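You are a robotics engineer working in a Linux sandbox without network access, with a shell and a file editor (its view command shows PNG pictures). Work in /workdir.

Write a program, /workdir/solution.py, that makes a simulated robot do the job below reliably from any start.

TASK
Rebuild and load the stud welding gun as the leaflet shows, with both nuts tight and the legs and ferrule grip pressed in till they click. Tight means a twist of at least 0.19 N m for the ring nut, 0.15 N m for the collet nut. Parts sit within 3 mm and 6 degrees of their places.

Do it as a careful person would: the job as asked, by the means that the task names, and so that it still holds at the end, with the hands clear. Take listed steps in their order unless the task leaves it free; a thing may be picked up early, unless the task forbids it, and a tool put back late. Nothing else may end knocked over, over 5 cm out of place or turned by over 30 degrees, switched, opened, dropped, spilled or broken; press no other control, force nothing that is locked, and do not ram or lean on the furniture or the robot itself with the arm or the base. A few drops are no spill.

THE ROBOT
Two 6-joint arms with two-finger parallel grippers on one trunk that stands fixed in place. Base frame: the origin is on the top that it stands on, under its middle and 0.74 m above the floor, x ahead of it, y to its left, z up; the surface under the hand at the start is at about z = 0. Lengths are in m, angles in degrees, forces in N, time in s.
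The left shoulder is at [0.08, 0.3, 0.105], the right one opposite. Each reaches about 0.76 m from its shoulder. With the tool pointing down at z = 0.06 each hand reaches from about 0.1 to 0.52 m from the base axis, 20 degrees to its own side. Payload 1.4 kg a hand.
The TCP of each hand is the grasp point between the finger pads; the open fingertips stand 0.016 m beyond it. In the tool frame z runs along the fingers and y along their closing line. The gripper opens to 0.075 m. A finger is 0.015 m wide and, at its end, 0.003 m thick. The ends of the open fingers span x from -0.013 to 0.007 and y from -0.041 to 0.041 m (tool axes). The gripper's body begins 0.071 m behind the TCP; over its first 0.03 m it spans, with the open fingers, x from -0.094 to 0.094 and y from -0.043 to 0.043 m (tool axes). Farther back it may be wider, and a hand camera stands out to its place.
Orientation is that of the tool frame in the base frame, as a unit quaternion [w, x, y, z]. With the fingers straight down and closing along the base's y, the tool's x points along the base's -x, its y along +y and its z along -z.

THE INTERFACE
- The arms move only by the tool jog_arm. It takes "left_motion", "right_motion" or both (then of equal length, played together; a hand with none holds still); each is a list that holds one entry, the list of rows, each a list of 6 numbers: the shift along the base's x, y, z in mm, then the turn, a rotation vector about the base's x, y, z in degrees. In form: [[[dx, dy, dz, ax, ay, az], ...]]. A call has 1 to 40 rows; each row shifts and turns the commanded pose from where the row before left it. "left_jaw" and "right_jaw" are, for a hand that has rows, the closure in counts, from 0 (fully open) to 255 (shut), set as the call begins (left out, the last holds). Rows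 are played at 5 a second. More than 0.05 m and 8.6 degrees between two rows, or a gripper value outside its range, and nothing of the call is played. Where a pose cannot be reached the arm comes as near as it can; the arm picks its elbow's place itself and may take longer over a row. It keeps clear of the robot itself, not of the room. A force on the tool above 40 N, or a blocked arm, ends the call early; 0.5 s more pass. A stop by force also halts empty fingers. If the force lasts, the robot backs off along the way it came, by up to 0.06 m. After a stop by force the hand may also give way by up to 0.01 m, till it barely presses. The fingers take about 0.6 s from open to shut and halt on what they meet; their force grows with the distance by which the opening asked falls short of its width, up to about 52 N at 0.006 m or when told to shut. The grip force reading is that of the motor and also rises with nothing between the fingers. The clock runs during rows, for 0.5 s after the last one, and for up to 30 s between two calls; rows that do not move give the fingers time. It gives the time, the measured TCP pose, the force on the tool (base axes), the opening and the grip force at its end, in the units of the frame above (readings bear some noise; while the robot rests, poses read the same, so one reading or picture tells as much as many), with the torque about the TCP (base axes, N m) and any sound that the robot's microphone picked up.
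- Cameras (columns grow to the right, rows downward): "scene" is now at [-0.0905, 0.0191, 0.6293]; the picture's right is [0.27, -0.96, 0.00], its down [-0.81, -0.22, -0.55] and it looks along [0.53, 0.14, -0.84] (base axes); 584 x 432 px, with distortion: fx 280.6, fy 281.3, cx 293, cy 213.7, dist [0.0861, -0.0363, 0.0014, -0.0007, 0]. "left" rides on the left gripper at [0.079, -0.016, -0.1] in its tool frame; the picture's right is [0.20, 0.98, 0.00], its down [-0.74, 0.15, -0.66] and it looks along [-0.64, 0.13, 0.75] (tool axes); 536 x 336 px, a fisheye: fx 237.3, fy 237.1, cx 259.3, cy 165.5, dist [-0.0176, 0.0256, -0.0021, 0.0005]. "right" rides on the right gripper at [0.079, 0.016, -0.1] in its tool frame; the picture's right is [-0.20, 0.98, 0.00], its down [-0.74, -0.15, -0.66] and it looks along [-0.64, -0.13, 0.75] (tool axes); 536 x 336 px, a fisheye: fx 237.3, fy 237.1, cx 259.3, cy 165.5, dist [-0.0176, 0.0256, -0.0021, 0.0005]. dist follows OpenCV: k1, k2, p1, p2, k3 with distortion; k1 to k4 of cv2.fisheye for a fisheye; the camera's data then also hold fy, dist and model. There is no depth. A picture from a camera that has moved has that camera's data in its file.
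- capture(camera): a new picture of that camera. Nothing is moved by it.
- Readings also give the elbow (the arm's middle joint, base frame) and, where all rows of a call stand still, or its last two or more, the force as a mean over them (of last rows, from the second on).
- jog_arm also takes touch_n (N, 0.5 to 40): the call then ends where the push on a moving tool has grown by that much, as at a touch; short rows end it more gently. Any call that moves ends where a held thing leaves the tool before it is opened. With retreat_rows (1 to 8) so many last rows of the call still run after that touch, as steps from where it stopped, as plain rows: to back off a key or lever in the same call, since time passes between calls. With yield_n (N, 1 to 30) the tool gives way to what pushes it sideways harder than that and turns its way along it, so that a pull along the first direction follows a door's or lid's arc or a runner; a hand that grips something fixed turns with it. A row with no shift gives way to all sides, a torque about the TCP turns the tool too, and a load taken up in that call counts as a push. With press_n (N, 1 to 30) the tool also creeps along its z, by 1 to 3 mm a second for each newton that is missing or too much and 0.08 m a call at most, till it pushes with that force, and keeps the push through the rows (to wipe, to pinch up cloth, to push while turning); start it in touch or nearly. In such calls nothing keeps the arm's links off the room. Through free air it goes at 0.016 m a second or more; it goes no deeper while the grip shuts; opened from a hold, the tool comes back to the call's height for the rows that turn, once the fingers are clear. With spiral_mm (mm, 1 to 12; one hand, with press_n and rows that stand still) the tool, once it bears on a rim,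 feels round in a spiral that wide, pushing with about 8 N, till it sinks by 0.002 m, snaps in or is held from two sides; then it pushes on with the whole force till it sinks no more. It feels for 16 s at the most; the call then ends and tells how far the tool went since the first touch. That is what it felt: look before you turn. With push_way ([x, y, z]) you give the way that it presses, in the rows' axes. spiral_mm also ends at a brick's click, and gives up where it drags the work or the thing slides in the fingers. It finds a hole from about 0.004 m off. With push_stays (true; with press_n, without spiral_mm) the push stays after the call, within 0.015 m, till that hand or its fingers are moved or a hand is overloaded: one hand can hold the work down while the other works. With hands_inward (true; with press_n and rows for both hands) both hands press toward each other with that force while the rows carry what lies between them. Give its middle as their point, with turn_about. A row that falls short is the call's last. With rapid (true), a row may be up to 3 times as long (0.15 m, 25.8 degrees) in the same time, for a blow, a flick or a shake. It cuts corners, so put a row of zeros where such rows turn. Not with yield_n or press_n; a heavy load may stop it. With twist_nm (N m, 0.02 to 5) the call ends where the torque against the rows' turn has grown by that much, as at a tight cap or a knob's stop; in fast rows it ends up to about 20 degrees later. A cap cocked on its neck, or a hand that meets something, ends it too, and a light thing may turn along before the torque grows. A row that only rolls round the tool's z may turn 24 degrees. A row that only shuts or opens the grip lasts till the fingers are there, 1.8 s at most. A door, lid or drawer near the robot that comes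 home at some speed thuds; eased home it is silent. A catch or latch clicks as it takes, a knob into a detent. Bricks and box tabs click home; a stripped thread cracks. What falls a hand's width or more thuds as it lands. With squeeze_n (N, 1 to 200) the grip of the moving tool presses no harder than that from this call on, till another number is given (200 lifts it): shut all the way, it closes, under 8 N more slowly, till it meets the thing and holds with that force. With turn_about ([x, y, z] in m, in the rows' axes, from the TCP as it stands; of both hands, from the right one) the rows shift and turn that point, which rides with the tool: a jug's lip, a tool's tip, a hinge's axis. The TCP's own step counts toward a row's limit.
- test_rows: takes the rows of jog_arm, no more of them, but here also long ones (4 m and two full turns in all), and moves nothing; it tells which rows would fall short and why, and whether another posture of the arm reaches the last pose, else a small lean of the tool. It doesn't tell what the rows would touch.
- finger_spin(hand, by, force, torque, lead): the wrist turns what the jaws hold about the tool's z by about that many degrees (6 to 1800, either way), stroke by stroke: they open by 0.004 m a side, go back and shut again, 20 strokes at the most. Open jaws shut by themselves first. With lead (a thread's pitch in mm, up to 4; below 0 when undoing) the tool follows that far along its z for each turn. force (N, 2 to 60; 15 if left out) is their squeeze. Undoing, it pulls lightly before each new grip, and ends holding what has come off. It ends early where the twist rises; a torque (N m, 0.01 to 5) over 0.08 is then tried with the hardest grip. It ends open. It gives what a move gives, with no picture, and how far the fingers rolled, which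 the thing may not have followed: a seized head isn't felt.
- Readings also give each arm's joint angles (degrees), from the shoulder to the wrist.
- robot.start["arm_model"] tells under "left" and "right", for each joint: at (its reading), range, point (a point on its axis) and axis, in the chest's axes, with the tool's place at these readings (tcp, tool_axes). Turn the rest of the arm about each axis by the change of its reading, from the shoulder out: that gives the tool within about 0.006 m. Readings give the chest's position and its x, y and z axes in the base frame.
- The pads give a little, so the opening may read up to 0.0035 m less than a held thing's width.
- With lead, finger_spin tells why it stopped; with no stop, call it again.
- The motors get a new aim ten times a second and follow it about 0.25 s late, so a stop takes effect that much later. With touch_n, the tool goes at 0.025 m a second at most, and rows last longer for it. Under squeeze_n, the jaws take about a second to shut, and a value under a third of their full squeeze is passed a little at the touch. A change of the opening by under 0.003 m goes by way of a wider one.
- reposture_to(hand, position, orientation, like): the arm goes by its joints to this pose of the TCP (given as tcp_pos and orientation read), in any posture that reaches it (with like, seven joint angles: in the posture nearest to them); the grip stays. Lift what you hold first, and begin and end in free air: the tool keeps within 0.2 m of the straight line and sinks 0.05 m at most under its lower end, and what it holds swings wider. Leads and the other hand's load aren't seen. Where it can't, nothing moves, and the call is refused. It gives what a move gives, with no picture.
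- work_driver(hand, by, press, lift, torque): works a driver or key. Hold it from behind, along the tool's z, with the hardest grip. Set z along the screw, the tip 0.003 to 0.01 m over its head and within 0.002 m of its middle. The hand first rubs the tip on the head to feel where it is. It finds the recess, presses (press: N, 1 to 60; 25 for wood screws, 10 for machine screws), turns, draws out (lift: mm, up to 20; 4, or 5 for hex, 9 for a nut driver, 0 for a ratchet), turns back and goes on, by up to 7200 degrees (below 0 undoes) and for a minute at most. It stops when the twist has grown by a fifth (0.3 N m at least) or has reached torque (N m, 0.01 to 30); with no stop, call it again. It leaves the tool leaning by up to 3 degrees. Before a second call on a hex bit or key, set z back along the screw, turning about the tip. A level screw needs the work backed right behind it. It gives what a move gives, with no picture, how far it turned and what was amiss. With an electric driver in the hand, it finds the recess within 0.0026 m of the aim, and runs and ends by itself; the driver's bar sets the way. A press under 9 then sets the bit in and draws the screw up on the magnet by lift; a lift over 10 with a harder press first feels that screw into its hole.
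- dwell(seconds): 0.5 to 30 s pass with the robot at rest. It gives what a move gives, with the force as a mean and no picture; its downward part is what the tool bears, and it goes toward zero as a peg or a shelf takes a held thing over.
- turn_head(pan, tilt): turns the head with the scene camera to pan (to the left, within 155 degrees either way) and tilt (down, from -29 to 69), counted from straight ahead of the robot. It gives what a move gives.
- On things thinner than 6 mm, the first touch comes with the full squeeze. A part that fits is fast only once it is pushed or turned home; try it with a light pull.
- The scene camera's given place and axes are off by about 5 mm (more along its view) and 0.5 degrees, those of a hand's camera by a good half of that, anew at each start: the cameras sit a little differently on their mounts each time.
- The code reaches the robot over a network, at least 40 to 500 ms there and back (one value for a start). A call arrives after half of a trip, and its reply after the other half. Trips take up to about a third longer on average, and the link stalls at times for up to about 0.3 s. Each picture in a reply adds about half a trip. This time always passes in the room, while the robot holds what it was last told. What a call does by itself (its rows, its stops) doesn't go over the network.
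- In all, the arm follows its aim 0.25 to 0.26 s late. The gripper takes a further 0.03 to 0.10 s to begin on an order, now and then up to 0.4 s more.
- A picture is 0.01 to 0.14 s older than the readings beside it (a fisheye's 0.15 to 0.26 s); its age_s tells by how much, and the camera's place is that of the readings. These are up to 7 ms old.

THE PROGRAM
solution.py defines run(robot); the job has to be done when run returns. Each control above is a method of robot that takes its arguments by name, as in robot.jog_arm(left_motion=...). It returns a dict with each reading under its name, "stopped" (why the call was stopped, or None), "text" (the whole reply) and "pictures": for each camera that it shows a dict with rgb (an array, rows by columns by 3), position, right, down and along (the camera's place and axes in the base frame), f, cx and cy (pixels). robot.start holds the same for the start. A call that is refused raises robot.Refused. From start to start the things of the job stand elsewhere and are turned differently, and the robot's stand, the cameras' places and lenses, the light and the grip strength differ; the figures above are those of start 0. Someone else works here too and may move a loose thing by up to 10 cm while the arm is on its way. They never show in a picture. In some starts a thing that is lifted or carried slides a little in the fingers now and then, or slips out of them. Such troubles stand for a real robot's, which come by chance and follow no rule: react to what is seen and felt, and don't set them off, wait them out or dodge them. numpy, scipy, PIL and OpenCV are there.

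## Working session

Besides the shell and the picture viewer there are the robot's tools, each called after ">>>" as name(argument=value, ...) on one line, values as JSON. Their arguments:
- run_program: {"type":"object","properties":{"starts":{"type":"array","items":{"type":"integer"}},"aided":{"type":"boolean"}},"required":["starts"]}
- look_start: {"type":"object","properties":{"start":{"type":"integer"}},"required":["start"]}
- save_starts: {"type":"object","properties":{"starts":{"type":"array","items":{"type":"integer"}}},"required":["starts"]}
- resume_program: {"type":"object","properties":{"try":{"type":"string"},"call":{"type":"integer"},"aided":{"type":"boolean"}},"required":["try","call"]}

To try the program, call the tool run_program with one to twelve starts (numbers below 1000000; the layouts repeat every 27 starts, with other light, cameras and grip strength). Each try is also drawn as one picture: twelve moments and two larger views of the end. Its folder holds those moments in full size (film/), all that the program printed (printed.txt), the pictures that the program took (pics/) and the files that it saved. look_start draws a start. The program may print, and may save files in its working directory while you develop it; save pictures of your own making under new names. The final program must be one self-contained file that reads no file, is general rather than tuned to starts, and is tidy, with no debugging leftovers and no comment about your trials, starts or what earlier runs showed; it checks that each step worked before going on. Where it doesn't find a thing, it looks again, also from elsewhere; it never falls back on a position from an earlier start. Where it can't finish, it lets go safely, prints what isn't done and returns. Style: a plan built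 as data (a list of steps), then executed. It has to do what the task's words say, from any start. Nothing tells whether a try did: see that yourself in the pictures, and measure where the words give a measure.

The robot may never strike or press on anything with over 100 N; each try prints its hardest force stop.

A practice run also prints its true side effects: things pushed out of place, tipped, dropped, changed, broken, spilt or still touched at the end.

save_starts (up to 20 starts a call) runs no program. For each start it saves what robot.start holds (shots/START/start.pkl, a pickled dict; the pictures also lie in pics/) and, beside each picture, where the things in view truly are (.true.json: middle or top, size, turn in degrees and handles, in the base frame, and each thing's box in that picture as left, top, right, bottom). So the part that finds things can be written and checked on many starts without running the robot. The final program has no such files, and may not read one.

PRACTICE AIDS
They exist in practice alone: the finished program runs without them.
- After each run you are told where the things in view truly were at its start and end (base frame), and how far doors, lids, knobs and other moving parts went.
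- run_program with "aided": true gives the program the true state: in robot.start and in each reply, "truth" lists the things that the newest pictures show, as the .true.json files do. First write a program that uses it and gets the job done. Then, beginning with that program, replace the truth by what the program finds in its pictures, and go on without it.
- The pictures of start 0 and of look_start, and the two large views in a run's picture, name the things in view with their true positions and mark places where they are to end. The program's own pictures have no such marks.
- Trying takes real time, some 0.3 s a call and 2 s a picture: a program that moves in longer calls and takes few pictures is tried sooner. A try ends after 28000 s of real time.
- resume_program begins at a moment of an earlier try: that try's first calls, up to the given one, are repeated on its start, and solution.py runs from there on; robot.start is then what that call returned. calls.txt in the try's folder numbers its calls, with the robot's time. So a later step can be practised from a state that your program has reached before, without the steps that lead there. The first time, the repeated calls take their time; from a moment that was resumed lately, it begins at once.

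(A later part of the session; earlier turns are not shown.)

```bash
cd /workdir && cat src/things.py src/arm.py
```

```text
from belief import *

# ---------------------------------------------------------------- the things of the job

BLUE = Tint((-2.2, -0.2), (-0.33, 0.52), (0.14, 0.14))
ORANGE = Tint((-2.4, -0.1), (0.52, -0.5), (0.16, 0.2))
YELLOW = Tint((-1.8, 0.1), (0.13, -0.6), (0.08, 0.17))
RED = Tint((-1.6, -0.2), (0.9, 0.02), (0.2, 0.12))
BLACK = Tint((-2.6, -0.7), (-0.06, 0.15), (0.04, 0.07))
SILVER = Tint((-1.3, 0.5), (-0.06, 0.12), (0.035, 0.05))
CREAM = Tint((0.14, 0.5), (-0.03, 0.04), (0.03, 0.04))
PAPER = Tint((-0.5, 0.5), (-0.05, 0.1), (0.02, 0.025))
WOOD = Tint((-1.0, 0.15), (0.08, -0.1), (0.025, 0.035))

BLOCK_TOP, BOSS_TOP, LEG_SPAN = 113.7, 124.9, 46.0
BORE = [(11.1 * x, 11.1 * y, BOSS_TOP) for x, y in ((1, 1), (-1, 1), (-1, -1), (1, -1))]

GUN = [box((-29, 29), (-60, 60), (89, BLOCK_TOP)),
       tube(0, 18.5, BLOCK_TOP, BOSS_TOP),
       Mark(*[("ring", (0, y, BLOCK_TOP), 5.2) for y in (-LEG_SPAN, LEG_SPAN)],
            *[("line", BORE[i], BORE[i - 1]) for i in range(4)]),
       box((-54.8, 54.8), (-75, 75), (0, 7.9)),
       tube(0, 39.3, 7.9, 28.1),
       tube(0, 30.75, 28.1, 89, rims=[1]),
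       *[tube(0, 5.7, 7.9, 11.5, (x, y), rims=[2], sides=[]) for x in (-41, 41) for y in (-61, 61)],
       Hull([(x, y, z) for y in (-15, 15) for x, z in ((20, 46.5), (20, 75.8), (137, 26.6), (137, 57.2))],
            [(0, 2), (1, 3), (2, 3), (4, 6), (5, 7), (6, 7), (3, 7), (2, 6)]),
       box((30, 66), (-8, 8), (66, 84), []),
       Hull([(x, y, z) for y in (-13, 13) for x, z in ((137, 30), (137, 54), (180, 0), (218, 0), (218, 30))], [])]

RACK = [box((-18, 18), (-120, 70), (3.3, 18.6)),
        box((-18, 18), (-139, 89), (0, 3.3), [(1, 3), (5, 7), (1, 5), (3, 7)]),
        Mark(("ring", (0, 50, 18.6), 6))]

LEAFLET = [Hull([(x, y, z) for x in (-210.5, 210.5) for y, z in ((-95, 4), (55, 264.7), (-92, 0), (59, 262))],
                [(0, 4), (1, 5), (0, 1), (4, 5)]),
           box((-210.5, 210.5), (-92, 97), (0, 3), []),
           Hull([(x, y, z) for x in (-150, 150) for y, z in ((-90, 0), (97, 0), (58, 258))], [])]

BACK_WALL = [box((0, 300), (-2000, 2000), (-800, 1500), [])]
MAST = [tube(0, 49, 0, 52), tube(0, 38, 52, 100),
        Hull([(x + dx, y, z) for x, z in ((0, 100), (-170, 480)) for dx in (-22, 22) for y in (-22, 22)])]
ARM_FOOT = [box((-38, 38), (-102, 102), (0, 5))]

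SPRING = [tube(7.2, 8.6, 0.9, 20.9, rims=[1, 2, 3])]
PISTON = [box((-9.6, 9.6), (-9.6, 9.6), (0.4, 12.8)),
          Lathe([(0, 12.8), (8.85, 12.8), (8.85, 41), (8.85, 57.6), (6.55, 57.6), (6.55, 42), (0, 42)],
                rims=[1, 2, 3, 4])]
RING_NUT = [tube(9.65, 23.55, 0.5, 15.5, rims=[1, 2, 3])]
BELLOWS = [Lathe([(9.6, 0.9), (12.3, 0.9), (15.3, 2.4), (15.3, 18.1), (12.3, 20), (9.6, 20)], rims=[0, 2, 3, 5])]
COLLET = [tube(4.0, 5.7, 0.7, 37)]
COLLET_NUT = [tube(6.3, 13.2, 0.5, 15.6, rims=[1, 2, 3])]
STUD = [tube(0, 3.6, 0.8, 48)]
LEG = [Lathe([(0, 1), (4.9, 1), (4.9, 103.6), (2.95, 103.6), (2.95, 116), (0, 116)], rims=[1, 2, 4])]
FOOT_PLATE = [tube(12.2, 19.9, 0.7, 10.1),
              *[tube(3.5, 8.9, 0.7, 8.2, (x, 0)) for x in (-LEG_SPAN, LEG_SPAN)],
              *[box(x, (-7.5, 7.5), (0.7, 8), [(0, 4), (1, 5), (2, 6), (3, 7)]) for x in ((-41, -17), (17, 41))]]
GRIP = [Lathe([(5.6, 0.6), (11.75, 0.6), (11.75, 11), (15.2, 11), (15.2, 19.3), (9, 19.3), (9, 10.8), (5.6, 10.8)],
              rims=[0, 1, 3, 4, 5, 7])]
FERRULE = [tube(4.4, 8.45, 0.6, 15.4)]


def finger_shape(sign, width, carrier):
    def corners(*points):
        return [(x, sign * (y + width / 2), z) for x, y, z in points]

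    middle = (7.5, 0, -12.6), (7.5, 6.5, -12.6), (-16.5, 0, 1.9), (-16.5, 6.5, 1.9)
    heel = (-42.8, 0, -38.1), (-42.8, 12.5, -38.1)
    solids = [Hull(corners((7.5, 0, 15.6), (7.5, 1.5, 15.6), (-4.5, 0, 15.6), (-4.5, 1.5, 15.6), *middle),
                   [(1, 5), (2, 6), (0, 2)]),
              Hull(corners(*middle, (11.7, 0, -51.6), (11.7, 20.9, -57.9), *heel), [(1, 5), (2, 6)]),
              Hull(corners((11.7, 3, -57.9), (11.7, 20.9, -57.9), (11.7, 4, -64), (11.7, 20.9, -64), *heel,
                           (-60, 0, -64.6), (-60, 20.9, -64.6), (-20, 3, -64.6), (-20, 20.9, -64.6)),
                   [(1, 3)] if carrier else [(1, 3), (2, 3), (3, 9)])]
    if carrier:
        solids.append(Hull(corners(*[(x, y, z) for x in (-25, 11.7) for y in (-32, 20.9) for z in (-68.6, -65.3)]),
                           [(5, 7), (6, 7), (2, 6)]))
    return solids


def hand_shape(side, width):
    sign = 1 if side == "left" else -1
    return [*finger_shape(sign, width, True), *finger_shape(-sign, width, False),
            box((-94, 8), (-43, 43), (-130, -69), [])]


# Balls (x, y, z, radius) that enclose each link, in the link's frame.
LINK_BALLS = ([(0, 0, -75, 42), (0, 0, -35, 42), (20, 0, 0, 52)],
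              [(0, 0, 60, 42), (0, 0, 110, 38), (0, 0, 160, 40), (0, 0, 210, 48), (0, 0, 264, 60)],
              [(15, 0, 55, 56), (75, 0, 60, 46), (130, 0, 60, 38), (185, 0, 60, 38), (245, 0, 60, 50)],
              [(10, 0, -35, 44), (40, 0, -72, 42)],
              [(0, 0, 0, 38)],
              [(0, 0, -38, 35)])


def body_balls(side):
    """Balls that enclose the gripper's body and its camera, in the tool frame."""
    y = -16 if side == "left" else 16
    return np.array([*[(x, edge, -77, 14) for x in (-80, -56, -30, -5) for edge in (-30, 30)],
                     (-44, 0, -98, 37), (-79, 0, -86, 20), (-8, 0, -78, 17),
                     (0, y, -132, 15), (25, y, -125, 15), (52, y, -118, 14), (81, y, -106, 22)])


def finger_balls(width):
    balls = [(x, sign * (width / 2 + 9), -61, 11) for x in (-85, -66) for sign in (-1, 1)]
    for z, count in ((-57, 3), (-41, 4), (-27, 4), (-15, 4), (-5, 4), (3, 4), (9, 4), (14.2, 4)):
        half = 0.75 + 0.125 * (15.6 - z)
        for x in np.linspace(-4.5 - 0.72 * (15.6 - z) + half, 7.5 - 0.1 * min(z + 12, 0) - half, count):
            balls += [(x, sign * (width / 2 + half), z, half * 1.1 + 0.3) for sign in (-1, 1)]
    return np.array(balls)
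from things import *

# ---------------------------------------------------------------- moving the arms


class Trouble(Exception):
    """A step did not work out; it may be tried again."""


@contextmanager
def undone_by(undo):
    """Gets the hand out of the way before a trouble is passed on."""
    try:
        yield
    except Trouble:
        with suppress(Trouble):
            undo()
        raise


def read_pose(reply, side):
    w, x, y, z = reply[side + "_orientation"]
    return pose(np.array(reply[side + "_tcp_pos"]) * 1000, Rotation.from_quat([x, y, z, w]).as_matrix())


def read_joints(reply, side):
    """The joint angles, sharpened with the more finely read position of the TCP."""
    a, sign = reply[side + "_joint angles"], 1 if side == "right" else -1
    q = np.array([sign * a[0], a[1], a[3] - 90, a[4] - 90, sign * (90 - a[5]), -sign * a[6]])
    J = joint_rates(side, q)[:3]
    miss = read_pose(reply, side)[:3, 3] - forward(side, q)[:3, 3]
    return q + J.T @ np.linalg.solve(J @ J.T + 2 * np.eye(3), miss)


class Arm:
    """One arm with soft, sticky joints: its aim has to lead it by the joints' friction."""

    STIFFNESS = np.array([80.0, 80, 80, 10, 10, 10]) * 1000 * RAD ** 2
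    FULL_WIDTH = 75.0
    BLOCKED = 1.9

    def __init__(self, rig, side, wrist):
        self.rig, self.side, self.wrist = rig, side, wrist
        self.command = read_pose(rig.reply, side)
        self.friction = np.array([0.34, 0.58, 0.58, 0.38, 0.3, 0.4])
        self.bias = np.zeros(6)
        self.load = None
        self.read(rig.reply)

    def read(self, reply):
        self.joints = read_joints(reply, self.side)
        self.width = reply[self.side + "_width"] * 1000
        self.wrist.move(self.joints)

    @property
    def pose(self):
        return self.wrist.pose

    @property
    def aim(self):
        return inverse(self.side, self.command)

    @property
    def strain(self):
        """How far each joint is pushed back from its aim."""
        return self.aim - self.joints - self.bias

    def give(self, force, torque=(0, 0, 0), point=None):
        """The lead of the joints that makes the hand exert this force (N) and torque (N m)."""
        point = None if point is None else point - self.wrist.offsets[6:]
        rates = joint_rates(self.side, self.joints + self.wrist.offsets[:6], point)
        return rates.T @ np.concatenate([force, np.multiply(torque, 1000 * RAD)]) / self.STIFFNESS

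    def play(self, aims, width=None, rest=1, **options):
        """Sends the joint aims as rows; tells whether all were played."""
        goals = [self.command]
        for aim in aims:
            goals += straight(goals[-1], forward(self.side, aim.clip(*LIMITS[self.side] + [[0.7], [-0.7]])), 45, 8)
        goals = goals[1:] + goals[-1:] * rest
        if width is not None:
            options[self.side + "_jaw"] = round(255 * float(np.clip(1 - width / self.FULL_WIDTH, 0, 1)))
        while goals:
            batch, goals = goals[:40], goals[40:]
            rows = [[*map(float, b[:3, 3] - a[:3, 3]), *map(float, rotvec(b[:3, :3] @ a[:3, :3].T))]
                    for a, b in zip([self.command] + batch, batch)]
            reply = self.rig.call("jog_arm", **{self.side + "_motion": [rows]}, **options)
            self.command = batch[-1]
            if reply["stopped"] or any("out of reach" in key for key in reply):
                self.command = read_pose(reply, self.side)
                if "now the measured one" not in (reply["stopped"] or ""):
                    self.restart()
                return False
        return True

    def restart(self):
        """Aims the arm at where it is, whatever the robot has made of the rows so far."""
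        reply, side = self.rig.reply, self.side
        with suppress(Trouble):
            self.rig.call("reposture_to", hand=side, position=reply[side + "_tcp_pos"],
                          orientation=reply[side + "_orientation"], like=reply[side + "_joint angles"])
            self.command, self.bias = read_pose(reply, side), np.zeros(6)

    def follow(self, path, push=0, free=True, **options):
        """Goes through joint angles, leading each joint the way that it is about to turn.

        A free move is to touch nothing; it fails where the joints end far from their goal."""
        start, path = self.joints, np.array(path)
        steps = np.diff(np.vstack([start, path]), axis=0)
        ways = np.sign(steps) * np.minimum(np.abs(steps) * len(path) / 0.12, 1) ** 2
        done = self.play(path + ways * self.friction + self.bias + push, **options)
        if done and free and np.abs(path[-1] - self.joints).max() > self.BLOCKED:
            self.restart()
            return False
        if done and free:
            miss = (path[-1] - self.joints).clip(-0.6, 0.6) * (np.abs(ways[-1]) == 1)
            self.bias += 0.4 * miss
            self.friction = (self.friction + 0.15 * miss * ways[-1]).clip(0.15, 1.2)
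        return done

    def must_follow(self, path, **options):
        """Follows a path; a free move that ends just short of its goal gets a second try."""
        done = self.follow(path, **options)
        if not done and options.get("free", True) and np.abs(path[-1] - self.joints).max() < 6:
            done = not self.rig.reply["stopped"] and self.follow(between(self.joints, path[-1], 1.5))
        if not done:
            raise Trouble(f"the {self.side} arm was stopped")

    def joints_along(self, poses):
        path = self.wrist.joints_for(np.array(poses))
        if joint_room(self.side, path).min() < 0:
            raise Trouble(f"the {self.side} arm cannot reach that far")
        return path

    def glide(self, goal, mm=10.0, degrees=4.0, **options):
        """Goes straight to a true pose of the tool, so far per row."""
        self.must_follow(self.joints_along(straight(self.pose, goal, mm, degrees)), **options)

    def settle(self, goal, tolerance=0.5, point=(0, 0, 0), tries=4):
        """Brings a point of the tool to where the goal has it; the wrist makes the finest steps."""
        for _ in range(tries):
            miss = apply(goal, point) - apply(self.pose, point)
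            askew = norm(rotvec(inv(self.pose) @ goal))
            if norm(miss * [1, 1, 0.5]) < tolerance and askew < 0.6 + tolerance:
                return True
            step = self.joints_along([goal])[0] - self.joints
            level = joint_rates(self.side, self.joints, apply(forward(self.side, self.joints), point))[:2]
            still = np.abs(step) < [0.25, 0.15, 0.15, 0, 0, 0.4]
            wrist = level[:, 3:5]
            step[3:5] += wrist.T @ np.linalg.solve(wrist @ wrist.T + 0.5 * np.eye(2), level @ (step * still))
            self.must_follow(between(self.joints, self.joints + step * ~still, 1.5))
        return False

    def relax(self, **options):
        """Takes all strain off the joints, where they are."""
        return self.play([self.joints + self.bias], **options)

    def open_to(self, width):
        self.play([], width=width, rest=2, squeeze_n=200)

    def grip(self, force):
        self.play([], width=0, rest=3, squeeze_n=force)


class Rig:
    """The robot: passes calls on, and keeps the arms' readings and what was heard."""

    def __init__(self, robot, belief):
        self.robot, self.reply, self.heard = robot, robot.start, []
        self.arms = {side: Arm(self, side, Wrist(belief, side)) for side in SIDES}

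    def call(self, control, **arguments):
        try:
            self.reply = getattr(self.robot, control)(**arguments)
        except self.robot.Refused as refusal:
            raise Trouble(f"{control} was refused: {refusal}") from refusal
        for arm in self.arms.values():
            arm.read(self.reply)
        self.heard += [str(value) for key, value in self.reply.items() if "heard" in key]
        return self.reply

    def picture(self, camera):
        return Picture(self.robot.capture(camera=camera)["pictures"][camera])
```

```bash
cd /workdir && cat src/sight.py src/world.py
```

```text
from arm import *

# ---------------------------------------------------------------- measuring in pictures

FIXED = [1e-3] * 6
WORK_AREA = np.array([(x, y, 0.0) for x in range(-60, 661, 15) for y in range(-690, 691, 15)
                      if 110 < np.hypot(x - 60, abs(y) - 300) < 590 and np.hypot(x, y) > 70])


def upright(mm, degrees=0.0):
    """The doubt about something that is known to stand on the table."""
    return [mm, mm, 0.15, 0.1, 0.1, max(degrees, 1e-3)]


class Body(Frame):
    """A rigid thing with a known shape; it counts only once it has been found."""

    tint = None

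    def __init__(self, belief, name, shape, T=None):
        super().__init__(belief, np.eye(4) if T is None else T, FIXED)
        self.name, self.shape, self.found = name, shape, T is not None
        corners = np.concatenate([solid.corners for solid in shape])
        self.low, self.high = corners.min(0), corners.max(0)
        self.middle, self.radius = (self.low + self.high) / 2, norm(self.high - self.low) / 2

    def put(self, T, sigma, parent=None):
        super().put(T, sigma, parent)
        self.found = True

    def distance(self, points):
        local = apply(inv(self.pose), points)
        gaps = np.linalg.norm(np.maximum(np.maximum(self.low - local, local - self.high), 0), axis=1)
        near = np.flatnonzero(gaps < 90)
        gaps[near] = np.min([solid.distance(local[near]) for solid in self.shape], axis=0)
        return gaps


class View:
    """One picture, and the measuring of bodies by their edges in it."""

    def __init__(self, world, name, picture):
        self.world, self.name, self.picture = world, name, picture
        self.camera = world.cameras[name]
        self.hands = {side: hand_shape(side, arm.width) for side, arm in world.arms.items()}
        self.hand_poses = {side: arm.pose for side, arm in world.arms.items() if side != name}
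        self.balls = np.concatenate([np.concatenate(arm_balls(arm.wrist, arm.joints)[:6])
                                     for side, arm in world.arms.items() if side != name])
        pixels, shown = self.shows(WORK_AREA)
        world.table_colours[name] = picture.calibrate(pixels[shown], world.table_colours.get(name))

    def shows(self, points, body=None):
        """The pixels of points of the base frame, and which of the points are in plain view."""
        local = apply(inv(self.camera.pose), points)
        pixels = self.picture.project(local)
        shown = (local[:, 2] > 10) & self.picture.shows(pixels)
        shown[shown] = ~hidden(local[shown], self.in_front(body))
        return pixels, shown

    def in_front(self, body=None):
        """All shapes that may hide the body, with their poses in the camera."""
        back = inv(self.camera.pose)
        others = [other for other in self.world.bodies if other.found and other is not body]
        if body not in (None, self.world.wall):
            middle = apply(back @ body.pose, body.middle)
            ray, reach = unit(middle), norm(middle) + body.radius

            def crosses(other):
                centre = apply(back @ other.pose, other.middle)
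                return norm(centre - ray * np.clip(centre @ ray, 0, reach)) < other.radius + body.radius

            others = filter(crosses, others)
        return ([(other.shape, back @ other.pose) for other in others]
                + [(shape, back @ self.hand_poses.get(side, self.world.arms[side].pose))
                   for side, shape in self.hands.items()]
                + [([Balls(self.balls)], back)])

    def fit(self, shape, predicted, doubt, covers, tint=None):
        """The pose near the predicted one that lays the shape on the picture's edges."""
        outline = Outline(self.picture, shape, predicted, covers, tint)
        if len(outline) < 12:
            return None
        T, flow = predicted, outline.flow(predicted)
        if np.einsum("nij,jk,nik->", flow, doubt, flow) / len(outline) > 1:
            T = predicted @ twist(outline.search(predicted, doubt))
        for i, blur in enumerate((1.5, 1.2, 1.0, 0.8, 0.8)):
            if i % 2 == 0 and T is not predicted:
                outline = Outline(self.picture, shape, T, covers, tint)
                if len(outline) < 12:
                    return None
            weights, values, trust = outline.equations(T, blur)
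            values = values + weights @ untwist(inv(predicted) @ T)
            error = doubt @ weights.T @ np.linalg.solve(weights @ doubt @ weights.T + np.eye(6), values)
            T = predicted @ twist(error)
        return Fit(T, weights, values, trust, outline.contrast(T), outline)

    def find(self, body, extra=0):
        T = self.world.belief.relative(self.camera, body)[0]
        doubt = self.world.belief.doubt(self.camera, body) + extra
        return self.fit(body.shape, T, doubt, self.in_front(body), body.tint)

    def measure(self, body, least=0.4):
        """Sharpens the belief with the body's edges; tells whether it was seen about where expected."""
        fit = self.find(body) if body.found else None
        if fit is None:
            return False
        wrist = self.camera.parent
        if fit.merit < 0.9 and self.name in SIDES and wrist is not body.parent:
            wider = self.find(body, spread(wrist.PLAY, inv(body.pose) @ wrist.pose))
            if wider is not None and wider.merit > max(fit.merit + 0.12, least + 0.15):
                wrist.loosen(wrist.PLAY)
                fit = wider
        if fit.merit >= least:
            self.world.belief.fuse(self.camera, body, fit.weights, fit.values)
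        return fit.merit >= least

    def measure_fingers(self):
        belief, wrist = self.world.belief, self.camera.parent
        fit = self.fit(self.hands[self.name], inv(self.camera.local), belief.doubt(self.camera, wrist), [])
        if fit is not None and fit.trust > 0.3:
            belief.fuse(self.camera, wrist, fit.weights, fit.values)


@dataclass
class Fit:
    """A measured pose in a camera, its equations, and how well edges and tint agree with it."""
    pose: np.ndarray
    weights: np.ndarray
    values: np.ndarray
    trust: float
    contrast: float
    outline: Outline

    @property
    def merit(self):
        return self.trust + 0.5 * max(self.contrast, 0)


def arm_balls(wrist, q, tool_balls=None):
    """For each link, and for the tool, its balls in the base frame at joint angles (..., 6)."""
    poses = link_poses(wrist.side, q + wrist.offsets[:6])
    groups = []
    for i, balls in enumerate([*LINK_BALLS, *([] if tool_balls is None else [tool_balls])]):
        balls, T = np.asarray(balls, float), poses[..., i, :, :]
        centres = balls[:, :3] @ np.swapaxes(T[..., :3, :3], -1, -2) + T[..., None, :3, 3] + wrist.offsets[6:]
        groups.append(np.concatenate([centres, np.broadcast_to(balls[:, 3:], centres.shape[:-1] + (1,))], -1))
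    return groups
from space import *

# ---------------------------------------------------------------- the bench and what stands on it


@dataclass
class Kind:
    """A kind of part. It is held across width, with the fingertips at one of tips over its foot."""
    shape: list
    tint: Tint
    height: float
    width: float
    tips: tuple
    squeeze: float = 45
    period: float = 0


KINDS = {
    "plunge spring": Kind(SPRING, BLUE, 22, 17.3, (12, 15.5), 25),
    "gun piston": Kind(PISTON, SILVER, 58, 17.6, (36,), period=90),
    "ring nut": Kind(RING_NUT, BLACK, 16, 47, (3,)),
    "dust bellows": Kind(BELLOWS, ORANGE, 21, 29.5, (5,), 25),
    "stud collet": Kind(COLLET, ORANGE, 38, 11.4, (21,), 35),
    "collet nut": Kind(COLLET_NUT, SILVER, 16, 26, (3,)),
    "long weld stud": Kind(STUD, SILVER, 50, 7.2, (26,)),
    "first gun leg": Kind(LEG, SILVER, 118, 9.6, (36, 62, 84)),
    "second gun leg": Kind(LEG, SILVER, 118, 9.6, (36, 62, 84)),
    "foot plate": Kind(FOOT_PLATE, BLUE, 11, 39.3, (1.8,), period=180),
    "ferrule grip": Kind(GRIP, YELLOW, 20, 30, (12.3,)),
    "ceramic ferrule": Kind(FERRULE, CREAM, 16, 16.6, (7.5,), 20),
}
IN_RACK = {"long weld stud": (0, 0, 4), "first gun leg": (0, -50, 4), "second gun leg": (0, -100, 4)}


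class Part(Body):
    def __init__(self, belief, name):
        self.kind = KINDS[name]
        super().__init__(belief, name, self.kind.shape)
        self.seat = None

    @property
    def tint(self):
        """Grey parts show their tint only against the table."""
        return self.kind.tint if self.parent is None or norm(self.kind.tint.hue) > 0.3 else None

    def seat_at(self, T, gun):
        self.seat = T
        self.put(T, FIXED, gun)

    def lose(self):
        """Keeps only where the part was last known to be."""
        self.put(self.pose, FIXED)
        self.found, self.seat = False, None

    def sway(self):
        """Allows for the play that a fitted part has."""
        self.put(self.seat, [0.7, 0.7, 0.3, 0.8, 0.8, 1], self.parent)


class World:
    def __init__(self, robot):
        self.belief = Belief()
        self.rig = Rig(robot, self.belief)
        self.arms = self.rig.arms
        pictures = {name: Picture(data) for name, data in robot.start["pictures"].items()}
        self.head = Frame(self.belief, pictures["scene"].given, FIXED)
        self.cameras = {"scene": Frame(self.belief, np.eye(4), [4, 4, 6, 0.45, 0.45, 0.45], self.head)}
        for side, arm in self.arms.items():
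            mount = inv(read_pose(robot.start, side)) @ pictures[side].given
            self.cameras[side] = Frame(self.belief, mount, [2, 2, 3.5, 0.3, 0.3, 0.3], arm.wrist)
        self.gun, self.rack, self.leaflet, self.wall = (
            Body(self.belief, *entry) for entry in
            (("gun body", GUN), ("rack", RACK), ("leaflet", LEAFLET), ("wall", BACK_WALL)))
        self.parts = {name: Part(self.belief, name) for name in KINDS}
        own = [Body(self.belief, "mast", MAST, np.eye(4))]
        own += [Body(self.belief, "arm foot", ARM_FOOT, pose(SHOULDER[side] * [1, 1, 0])) for side in SIDES]
        self.fixtures = [self.gun, self.rack, self.leaflet, self.wall, *own]
        self.bodies = [*self.fixtures, *self.parts.values()]
        self.setbacks, self.table_colours = 0, {}
        self.first_views = {name: View(self, name, picture) for name, picture in pictures.items()}
        for side in SIDES:
            self.first_views[side].measure_fingers()

    def other(self, arm):
        return self.arms[SIDES[arm.side == "left"]]

    def look(self, camera):
        """Takes a picture and finds the camera's true place from the fixtures that it shows."""
        picture = self.rig.picture(camera)
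        if camera == "scene" and norm(rotvec(inv(self.head.pose) @ picture.given)) > 1:
            self.head.put(picture.given, [1, 1, 1, 0.3, 0.3, 0.3])
        view = View(self, camera, picture)
        if camera in SIDES:
            view.measure_fingers()
        for fixture in sorted((self.gun, self.rack), key=lambda body: norm(body.position - view.camera.position)):
            view.measure(fixture)
        return view
```

```bash
cd /workdir && cat src/space.py src/grasps.py src/handling.py
```

```text
from sight import *

# ---------------------------------------------------------------- keeping clear


def ball_gaps(a, b):
    """The smallest gap between the balls a (n, i, 4) and b (n or 1, j, 4)."""
    squares = ((a[..., :3] ** 2).sum(-1)[:, :, None] + (b[..., :3] ** 2).sum(-1)[:, None]
               - 2 * a[..., :3] @ np.swapaxes(b[..., :3], 1, 2))
    return (np.sqrt(squares.clip(0)) - a[:, :, None, 3] - b[:, None, :, 3]).min((1, 2))


def load_balls(body, T):
    """Balls that enclose a body held at T in the tool."""
    size = body.high - body.low
    axis = int(size.argmax())
    radius = np.sort(size)[1] / 2
    steps = np.linspace(radius * 0.6, size[axis] - radius * 0.6, int(size[axis] / radius)) - size[axis] / 2
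    centres = body.middle + steps[:, None] * np.eye(3)[axis]
    return np.column_stack([apply(T, centres), np.full(len(steps), radius * 1.1)])


def outline_balls(arm, q):
    """For joint angles (n, 6) the balls that roughly enclose the arm down to its fingertips."""
    hand = np.vstack([body_balls(arm.side)[-4:], (-66, 0, -80, 48), (-20, 0, -75, 50), (-10, 0, -35, 48), (0, 0, 0, 40)])
    return np.concatenate(arm_balls(arm.wrist, np.nan_to_num(q), hand), 1)


class Space:
    """The room that one arm has, with its fingers open so wide and a load in them."""

    KEEP_OUT = box((-48, 48), (-106, 106), (0, 55))
    UNSEEN = 45

    def __init__(self, world, arm, width, load=None, ignore=(), alone=False):
        self.arm, self.alone = arm, alone
        fine = np.vstack([finger_balls(width), *([] if load is None else [load_balls(*load)])])
        self.tool, self.fine = np.vstack([body_balls(arm.side), fine]), len(fine)
        self.bodies = [body for body in world.bodies
                       if body.found and body not in ignore and not isinstance(body.parent, Wrist)]
        other = world.other(arm)
        self.other = outline_balls(other, other.joints[None])[:, :len(LINK_BALLS[0]) if alone else None]

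    def gaps(self, q):
        """For joint angles (n, 6) the margins (n, 8) of the fingers and load, of the rest of the arm to things,
        table, arm feet, itself and the other arm, of the joints, and the hand's lowest height."""
        groups = arm_balls(self.arm.wrist, np.nan_to_num(q), self.tool)
        balls, hand = np.concatenate(groups[1:], 1), np.concatenate(groups[3:], 1)
        flat, bulk = balls.reshape(-1, 4), hand[:, :-self.fine]
        near = (np.min([body.distance(flat[:, :3]) for body in self.bodies], 0) - flat[:, 3]).reshape(len(q), -1)
        heights = hand[..., 2] - hand[..., 3]
        feet = np.min([self.KEEP_OUT.distance(bulk[..., :3].reshape(-1, 3) - SHOULDER[side] * [1, 1, 0])
                       for side in SIDES], 0).reshape(len(q), -1) - bulk[..., 3]
        itself = np.minimum(ball_gaps(hand, groups[0]) - 14, ball_gaps(hand, groups[1]) + 8)
        return np.stack([near[:, -self.fine:].min(1), near[:, :-self.fine].min(1), heights[:, :-self.fine].min(1),
                         feet.min(1) + 10, itself, ball_gaps(balls, self.other) - (25 if self.alone else 30),
                         joint_room(self.arm.side, q) * 8, heights.min(1)], 1)

    def margins(self, q):
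        """The gaps on the way, where things may stand unseen on the table."""
        return self.gaps(q) - self.UNSEEN * np.eye(8)[-1]

    def room(self, q):
        return self.margins(q).min(1)

    def meets_other(self, q):
        return self.gaps(q[None])[0, 5] < 0

    def path(self, goal, wanted):
        """Joint angles that lead from where the arm is to the goal, or None."""
        ends = np.array([self.arm.joints, goal])
        scale = np.array([1.0, 1, 1, 0.6, 0.45, 0.25])
        spare = self.margins(ends) - 2

        def free(a, b):
            q = np.array(between(a, b, 1.6 / scale))
            away = np.linalg.norm((q[:, None] - ends) * scale, axis=2)
            needed = np.minimum(wanted, (spare + 0.7 * away[..., None]).min(1))
            return all((self.margins(q[i]) >= needed[i]).all() for i in (slice(len(q) // 2 % 5, None, 5), slice(None)))

        def grow(tree, target):
            nodes, parents = tree
            i = int(np.linalg.norm((np.array(nodes) - target) * scale, axis=1).argmin())
            for q in between(nodes[i], target, 14 / scale):
                if not free(nodes[i], q):
                    return None
                nodes.append(q)
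                parents.append(i)
                i = len(nodes) - 1
            return i

        def branch(tree, i):
            return [tree[0][i]] + (branch(tree, tree[1][i]) if i else [])

        if free(*ends):
            return list(ends)
        rng = np.random.default_rng(1)
        trees = ([ends[0]], [0]), ([ends[1]], [0])
        for turn in range(600):
            a, b = trees[turn % 2], trees[1 - turn % 2]
            share = rng.uniform()
            target = share * ends[0] + (1 - share) * ends[1] + rng.normal(size=6) * (10 + turn / 15) * [1, 1, 1, 1, .5, .5]
            size = len(a[0])
            grow(a, target.clip(*LIMITS[self.arm.side]))
            met = grow(b, a[0][-1]) if len(a[0]) > size else None
            if met is not None:
                way = branch(a, len(a[0]) - 1)[::-1] + branch(b, met)[1:]
                return self.shortened(way[::-1] if turn % 2 else way, free)
        return None

    @staticmethod
    def shortened(way, free):
        short = [0]
        while short[-1] < len(way) - 1:
            short.append(next(j for j in range(len(way) - 1, short[-1], -1)
                              if j == short[-1] + 1 or free(way[short[-1]], way[j])))
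        return [way[i] for i in short]


def paced(side, corners):
    """Rows of joint angles along a path's legs, slower where each leg begins and ends."""
    rows = []
    for a, b in zip(corners, corners[1:]):
        poses = forward(side, np.linspace(a, b, 9))
        length = np.linalg.norm(np.diff(poses[:, :3, 3], axis=0), axis=1).sum()
        turn = sum(norm(rotvec(inv(A) @ B)) for A, B in zip(poses, poses[1:]))
        t = np.array(between(0.0, 1.0, 1 / max(length / 26, turn / 5.5, np.abs(b - a).max() / 6, 2)))
        rows += list(a + (b - a) * (t - 0.11 * np.sin(2 * np.pi * t))[:, None])
    return rows
from world import *

# ---------------------------------------------------------------- choosing how to hold a part


def holding(tip, yaw, pitch):
    """The tool's pose in the frame of a part whose foot lies tip below the fingertips."""
    R = pointing(yaw, pitch)
    on_axis = R @ (1 + 2.5 * np.clip(pitch / 22, -1, 1), 0, 15.6 - max(pitch - 30, 0) * 0.12)
    lowest = min((R @ (x, 0, 15.6))[2] for x in (-4.5, 7.5))
    return pose((-on_axis[0], -on_axis[1], tip - lowest), R)


def grasps_of(kind):
    """The poses of the tool in a part's frame that may hold it, and what each costs."""
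    yaws = {0: [0], 90: np.arange(0, 90, 15), 180: np.arange(-30, 31, 10)}[kind.period]
    found = [(holding(tip, yaw, pitch), 4 * i + (yaw / 25) ** 2 * (kind.period == 180))
             for i, tip in enumerate(kind.tips) for yaw in yaws for pitch in range(-15, 61, 5)]
    return tuple(np.array(column) for column in zip(*found))


def spins(kind, T):
    """The poses that are the same as T for a part of this kind."""
    return np.array([T @ pose(R=rot_z(a)) for a in np.arange(0, 360, kind.period or 10)])


def posture_costs(space, tools, rise=0, draw=0, spare=2.5):
    """What it costs to have the hand on the way to each tool pose, from rise above and draw behind it."""
    side, shares = space.arm.side, np.linspace(0, 1, 5 if rise else 1)
    ways = tools.reshape(-1, 1, 4, 4).repeat(len(shares), 1)
    across, along = ways[:, 0, :3, 1], ways[:, 0, :3, 2]
    ways[..., :3, 3] += shares[:, None] * (rise * UP - draw * along)[:, None]
    q = space.arm.wrist.joints_for(ways)
    ahead = np.cross(across, UP)
    pitch = np.arctan2((along * ahead).sum(1), -along[:, 2]) / RAD
    outward = unit((ways[:, 0, :3, 3] - SHOULDER[side]) * [1, 1, 0])
    yaw = np.arccos((unit(ahead) * outward).sum(1).clip(-1, 1)) / RAD
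    stretch = np.nan_to_num(-q[..., 2].min(1) - 35).clip(0)
    off_axis = np.linalg.norm((ways @ inv(TOOL))[..., :2, 3] - SHOULDER[side][:2], axis=2).min(1)
    room = np.minimum(joint_room(side, q).min(1), (off_axis - 45) / 5)
    costs = (((pitch - 10) / 20) ** 2 + (yaw / 45) ** 2 + (across[:, 2] / 0.15) ** 2 + (stretch / 8) ** 2
             + ((9 - room).clip(0) / 2.2) ** 2)
    costs[(room < max(spare, 0.7)) | (stretch > 34 - 2 * spare) | (costs > 65 - 8 * spare)] = np.inf
    reached = np.flatnonzero(np.isfinite(costs))
    for start in range(0, len(reached), 60):
        i = reached[start:start + 60]
        gaps = space.gaps(q[i].reshape(-1, 6)).reshape(len(i), len(shares), -1)
        fine, rest = (gaps[..., 0] - 3 * shares).min(1), gaps[..., 1:-1].min((1, 2))
        clear = (fine > 0.6 * spare - 1) & (rest > 3 * spare - 2.5) & (gaps[..., -1].min(1) > 0.4 * spare - 1)
        costs[i] += np.where(clear, 40 / (fine + 2).clip(1) + 140 / (rest + 5).clip(1), np.inf)
    return costs.reshape(tools.shape[:-2])


@dataclass
class Place:
    """A pose of a part in a frame (None is the table); the hand comes from rise above and draw behind."""
    frame: Body
    local: np.ndarray
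    rise: float = 8
    draw: float = 42

    @property
    def pose(self):
        return self.local if self.frame is None else self.frame.pose @ self.local

    def way_out(self, tool):
        return self.rise * UP - self.draw * tool[:3, 2]


def present_place(part):
    """Where a part is; from the rack or the gun it has to be drawn straight up."""
    if part.parent is None:
        return Place(None, part.pose)
    return Place(None, part.pose, max(part.kind.height - part.kind.tips[0] + 25, 45), 0)


def hold_costs(world, part, arm, place, grasps, opening, spare=2.5):
    """For each grasp the cost of holding the part at the place, and the best of its equal poses there."""
    space = Space(world, arm, part.kind.width + opening, ignore=[part], alone=True)
    poses = spins(part.kind, place.pose)
    costs = posture_costs(space, poses[:, None] @ grasps, place.rise, place.draw, spare)
    return costs.min(0), poses[costs.argmin(0)]


def free_spots(world, part):
    """A few places on the table, clear of all other things, where the part can be put down."""
    grid = np.array([(x, y, 0.0) for x in range(140, 441, 30) for y in range(-300, 301, 30)])
    gaps = np.min([body.distance(grid + 5 * UP) for body in world.bodies if body.found and body is not part], 0)
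    worth = np.minimum(gaps - part.radius, 80) - np.linalg.norm(grid - (240, 0, 0), axis=1) / 8
    worth[gaps < part.radius + 25] = -np.inf
    spots = []
    while len(spots) < 4 and np.isfinite(worth.max()):
        spots.append(grid[worth.argmax()])
        worth[np.linalg.norm(grid - spots[-1], axis=1) < 110] = -np.inf
    yaws = range(0, 180, 45) if part.kind.period == 180 else [0]
    return [Place(None, pose(spot, rot_z(yaw))) for spot in spots for yaw in yaws]


@dataclass
class Move:
    """One carry of a part: the arm, how wide it opens, the tool's pose at both ends, and the place reached."""
    cost: float
    arm: Arm
    width: float
    tool: np.ndarray
    end: np.ndarray
    place: Place


def next_move(world, part, seat):
    """The first move of the best route to the seat: straight there, or by way of a free spot."""
    grasps, base = grasps_of(part.kind)

    def options(place, opening, spare):
        return {arm: hold_costs(world, part, arm, place, grasps, opening, spare) for arm in world.arms.values()}

    def carry(here, there, place):
        moves = []
        for arm, (costs, poses) in here.items():
            total = costs + there[arm][0] + base
            i = int(total.argmin())
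            moves.append(Move(total[i], arm, part.kind.width + opening, poses[i] @ grasps[i],
                              there[arm][1][i] @ grasps[i], place))
        return min(moves, key=lambda move: move.cost)

    for spare, opening in ((2.5, 12), (1, 8), (0, 6)):
        start, end = options(present_place(part), opening, spare), options(seat, 7, max(spare, 1.5))
        best = carry(start, end, seat)
        for stop in free_spots(world, part) if best.cost > 36 and part.name not in IN_RACK else ():
            midway = options(stop, 12, 2.5)
            move = carry(start, midway, stop)
            move.cost += carry(midway, end, seat).cost + 14
            best = min(best, move, key=lambda move: move.cost)
        if np.isfinite(best.cost):
            return best
    raise Trouble(f"no arm can bring the {part.name} to its place")
from grasps import *

# ---------------------------------------------------------------- getting there and looking

SIGHT_LINE = rot_y(-27) @ UP
TUCKED = (-35.0, -5, -12, 0, 0)


def travel(world, arm, goal, width=None):
    """Takes the arm, with its load, clear of everything to a true pose of the tool."""
    q = arm.joints_along([goal])[0]
    load = None if arm.load is None else (arm.load, arm.load.local)
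    if Space(world, arm, arm.FULL_WIDTH, load).meets_other(q) and world.other(arm).load is None:
        park(world, world.other(arm))
    if np.abs(arm.bias).max() > 1.3:
        arm.restart()
    space = Space(world, arm, max(arm.width, width or 0), load)
    unsure = np.sqrt(np.trace(world.belief.doubt(None, arm.wrist)[:3, :3]))
    way = not space.meets_other(q) and (space.path(q, 22 + unsure) or space.path(q, 10 + unsure / 2))
    if not way:
        raise Trouble(f"no free way for the {arm.side} arm")
    arm.must_follow(paced(arm.side, way), **({} if width is None else dict(width=width, squeeze_n=200)))


def park(world, arm, turn=15):
    """Draws the arm back to its own side, high over the table."""
    outward = 1 if arm.side == "left" else -1
    q = np.array([(outward * (turn + more), *TUCKED) for more in (0, 20, 40, -15)])
    room = Space(world, arm, arm.FULL_WIDTH).room(q)
    if room.max() < 0:
        raise Trouble(f"there is no room for the {arm.side} arm")
    travel(world, arm, arm.wrist.true(q[room.clip(None, 45).argmax()]))


def viewpoints(world, arm, target, pitches, distances):
    """Poses of the tool whose camera has the target just clear of the fingertips, and their costs."""
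    mount = world.cameras[arm.side].local[:3, 3]
    turns = [pointing(yaw, pitch) for yaw in range(0, 360, 12) for pitch in pitches]
    tools = np.array([pose(target - R @ (far * SIGHT_LINE + mount), R) for R in turns for far in distances])
    space = Space(world, arm, arm.FULL_WIDTH, alone=True)
    costs = posture_costs(space, tools)
    tools, costs = tools[np.isfinite(costs)], costs[np.isfinite(costs)]
    q = arm.wrist.joints_for(tools)
    eyes = tools[:, :3, :3] @ mount + tools[:, :3, 3]
    screens = [(body.shape, shifted(body.pose, -target)) for body in world.fixtures if body.found]
    costs += 30 * hidden(eyes - target, screens) + np.abs(q - arm.joints).max(1) / 40
    return tools, costs + (30 - space.room(q)).clip(0) / 2


def stand_by(world, arm, busy):
    """Puts the arm where its camera sees the gun from the side, clear of the other hand's poses busy."""
    tools, costs = viewpoints(world, arm, apply(world.gun.pose, 165 * UP), (10, 25, 40, 55), (270, 330, 400, 470))
    other = world.other(arm)
    stops = other.wrist.joints_for(np.array(busy))
    way = np.concatenate([np.linspace(a, b, 4) for a, b in zip([other.joints, *stops], stops)])[1:]
    balls = outline_balls(arm, arm.wrist.joints_for(tools))
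    gaps = ball_gaps(balls, outline_balls(other, way).reshape(1, -1, 4))
    costs += 3 * (45 - np.minimum(gaps, ball_gaps(balls, outline_balls(other, other.joints[None])))).clip(0)
    sight = unit((world.gun.position - tools[:, :3, 3]) * [1, 1, 0])
    costs += (80 + 25 * min(world.setbacks, 3) - gaps).clip(0) / 2 + 8 * (sight @ np.cross(busy[-1][:3, 1], UP)) ** 2
    costs += np.linalg.norm(tools[:, :2, 3] - world.gun.position[:2], axis=1) / 40
    best = tools[costs.argmin()]
    if norm(best[:3, 3] - arm.pose[:3, 3]) > 15:
        travel(world, arm, best, arm.FULL_WIDTH)


# ---------------------------------------------------------------- taking and leaving parts

SLID = np.array([2.5, 0.05, 2.5, 0.1, 6, 3])


def headroom(part, tool):
    """How far the fingertips have to rise from a grasp to be over the part."""
    top = apply(part.pose, np.concatenate([solid.corners for solid in part.shape]))[:, 2].max()
    return top - apply(tool, (1.5, 0, 15.6))[2] + 5


def contact(part):
    """In the frame of a held part: the middle of the pads, with z up the part and y across the pads."""
    tool = inv(part.local)
    across = unit(tool[:3, 1] * [1, 1, 0])
    height = np.clip(apply(tool, (1.5, 0, 10))[2], 0, part.kind.height)
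    return pose(height * UP, np.column_stack([np.cross(across, UP), across, UP]))


def centre_in_fingers(part):
    """Takes in that flat pads hold a round part midway between them, with its axis along their faces."""
    at, axis = apply(part.local, contact(part)[:3, 3]), part.local[:3, 2]
    centred = shifted(turned(part.local, np.cross(axis, axis * [1, 0, 1]) / RAD, at), [0, -at[1], 0])
    part.tie(part.parent, centred, [1e3, 0.15, 1e3, 0.3, 1e3, 1e3], contact(part))


def spans(arm, part):
    return -4 < arm.width - part.kind.width < 2.5


def check_width(arm, part):
    if not spans(arm, part):
        raise Trouble(f"the {part.name} is not between the fingers")


def close_on(arm, part):
    arm.grip(part.kind.squeeze)
    check_width(arm, part)
    part.ride(arm.wrist)
    arm.load, part.seat = part, None
    part.loosen([0.4, 3, 0.4, 2, 1.0, 1.5], contact(part))
    centre_in_fingers(part)


def check_hold(view, part):
    """Measures a held part, allowing for its having slid in the fingers."""
    belief = view.world.belief
    fits = [(view.find(part, spread(slid, contact(part))), slid) for slid in (SLID, 3 * SLID)]
    fit, slid = max(fits, key=lambda found: found[0].trust - found[1][0] / 100 if found[0] else -1)
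    if fit is None or fit.trust < 0.3:
        raise Trouble(f"the {part.name} is not seen in the fingers")
    expected = fit.weights @ belief.doubt(view.camera, part) @ fit.weights.T + np.eye(6)
    if fit.values @ np.linalg.solve(expected, fit.values) > 20:
        part.loosen(slid, contact(part))
    belief.fuse(view.camera, part, fit.weights, fit.values)


def take(world, part, move):
    """Grips the part where it is and lifts it, unless it is in the gun already."""
    arm, grasp, planned = move.arm, inv(part.pose) @ move.tool, part.position
    way, support = present_place(part).way_out(move.tool), part.parent
    clear = min(headroom(part, move.tool) / way[2], 0.9)

    def over(share):
        return shifted(part.pose @ grasp, share * way)

    def sight():
        if not world.look(arm.side).measure(part):
            part.lose()
            raise Trouble(f"the {part.name} is not where it was")

    def retreat():
        if arm.load is None:
            arm.open_to(move.width)
            arm.glide(over(1), 6, free=False)

    travel(world, arm, over(1), move.width)
    if support is None:
        part.loosen(upright(4, 4 * bool(part.kind.period)), pose(R=part.pose[:3, :3].T))
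    sight()
    if norm(part.position - planned) > 12:
        raise Trouble(f"the {part.name} has moved")
    with undone_by(retreat):
        arm.glide(over(clear), 6)
        sight()
        arm.settle(over(clear), 1.8, tries=2)
        arm.glide(over(0.02), 4)
        world.look(arm.side).measure(part)
        arm.settle(over(0), 0.8, tries=3)
        close_on(arm, part)
    if support is not world.gun:
        arm.glide(shifted(arm.pose, way * min(1, 40 / norm(way))), 5)
    check_width(arm, part)
    check_hold(world.look(arm.side), part)


def let_go(arm, part, support):
    arm.relax()
    part.ride(support)
    arm.load = None
    arm.open_to(part.kind.width + 7)


def backed_off(arm, tool, distance):
    """The pose from drawing the open fingers away in their own plane, as steeply as the arm can."""
    back = np.cross(UP, tool[:3, 1])
    goals = np.array([shifted(tool, distance * (np.cos(slope) * UP + np.sin(slope) * back))
                      for slope in np.arange(0, 80, 15) * RAD])
    return goals[joint_room(arm.side, arm.wrist.joints_for(goals)).clip(None, 2).argmax()]


def set_down(world, arm, places):
    """Puts the held part down on the table, at the best of the places."""
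    part = arm.load
    grasp = inv(part.local)[None]
    options = [(*hold_costs(world, part, arm, place, grasp, 8, 0.5), place) for place in places]
    costs, poses, place = min(options, key=lambda option: option[0][0])
    if not np.isfinite(costs[0]):
        raise Trouble(f"there is no room to put the {part.name} down")
    way = place.way_out(poses[0] @ grasp[0])
    travel(world, arm, shifted(poses[0] @ grasp[0], way))
    check_hold(world.look(arm.side), part)
    arm.glide(shifted(poses[0] @ inv(part.local), 6 * UP), 6)
    arm.glide(shifted(poses[0] @ inv(part.local), -1.5 * UP), 2, free=False, push=arm.give(-UP, point=part.position))
    let_go(arm, part, None)
    part.put(poses[0], FIXED)
    part.loosen(upright(3, 3 * bool(part.kind.period)), pose(R=part.pose[:3, :3].T))
    arm.glide(shifted(arm.pose, way), 6)
    if not world.look(arm.side).measure(part):
        part.lose()
```

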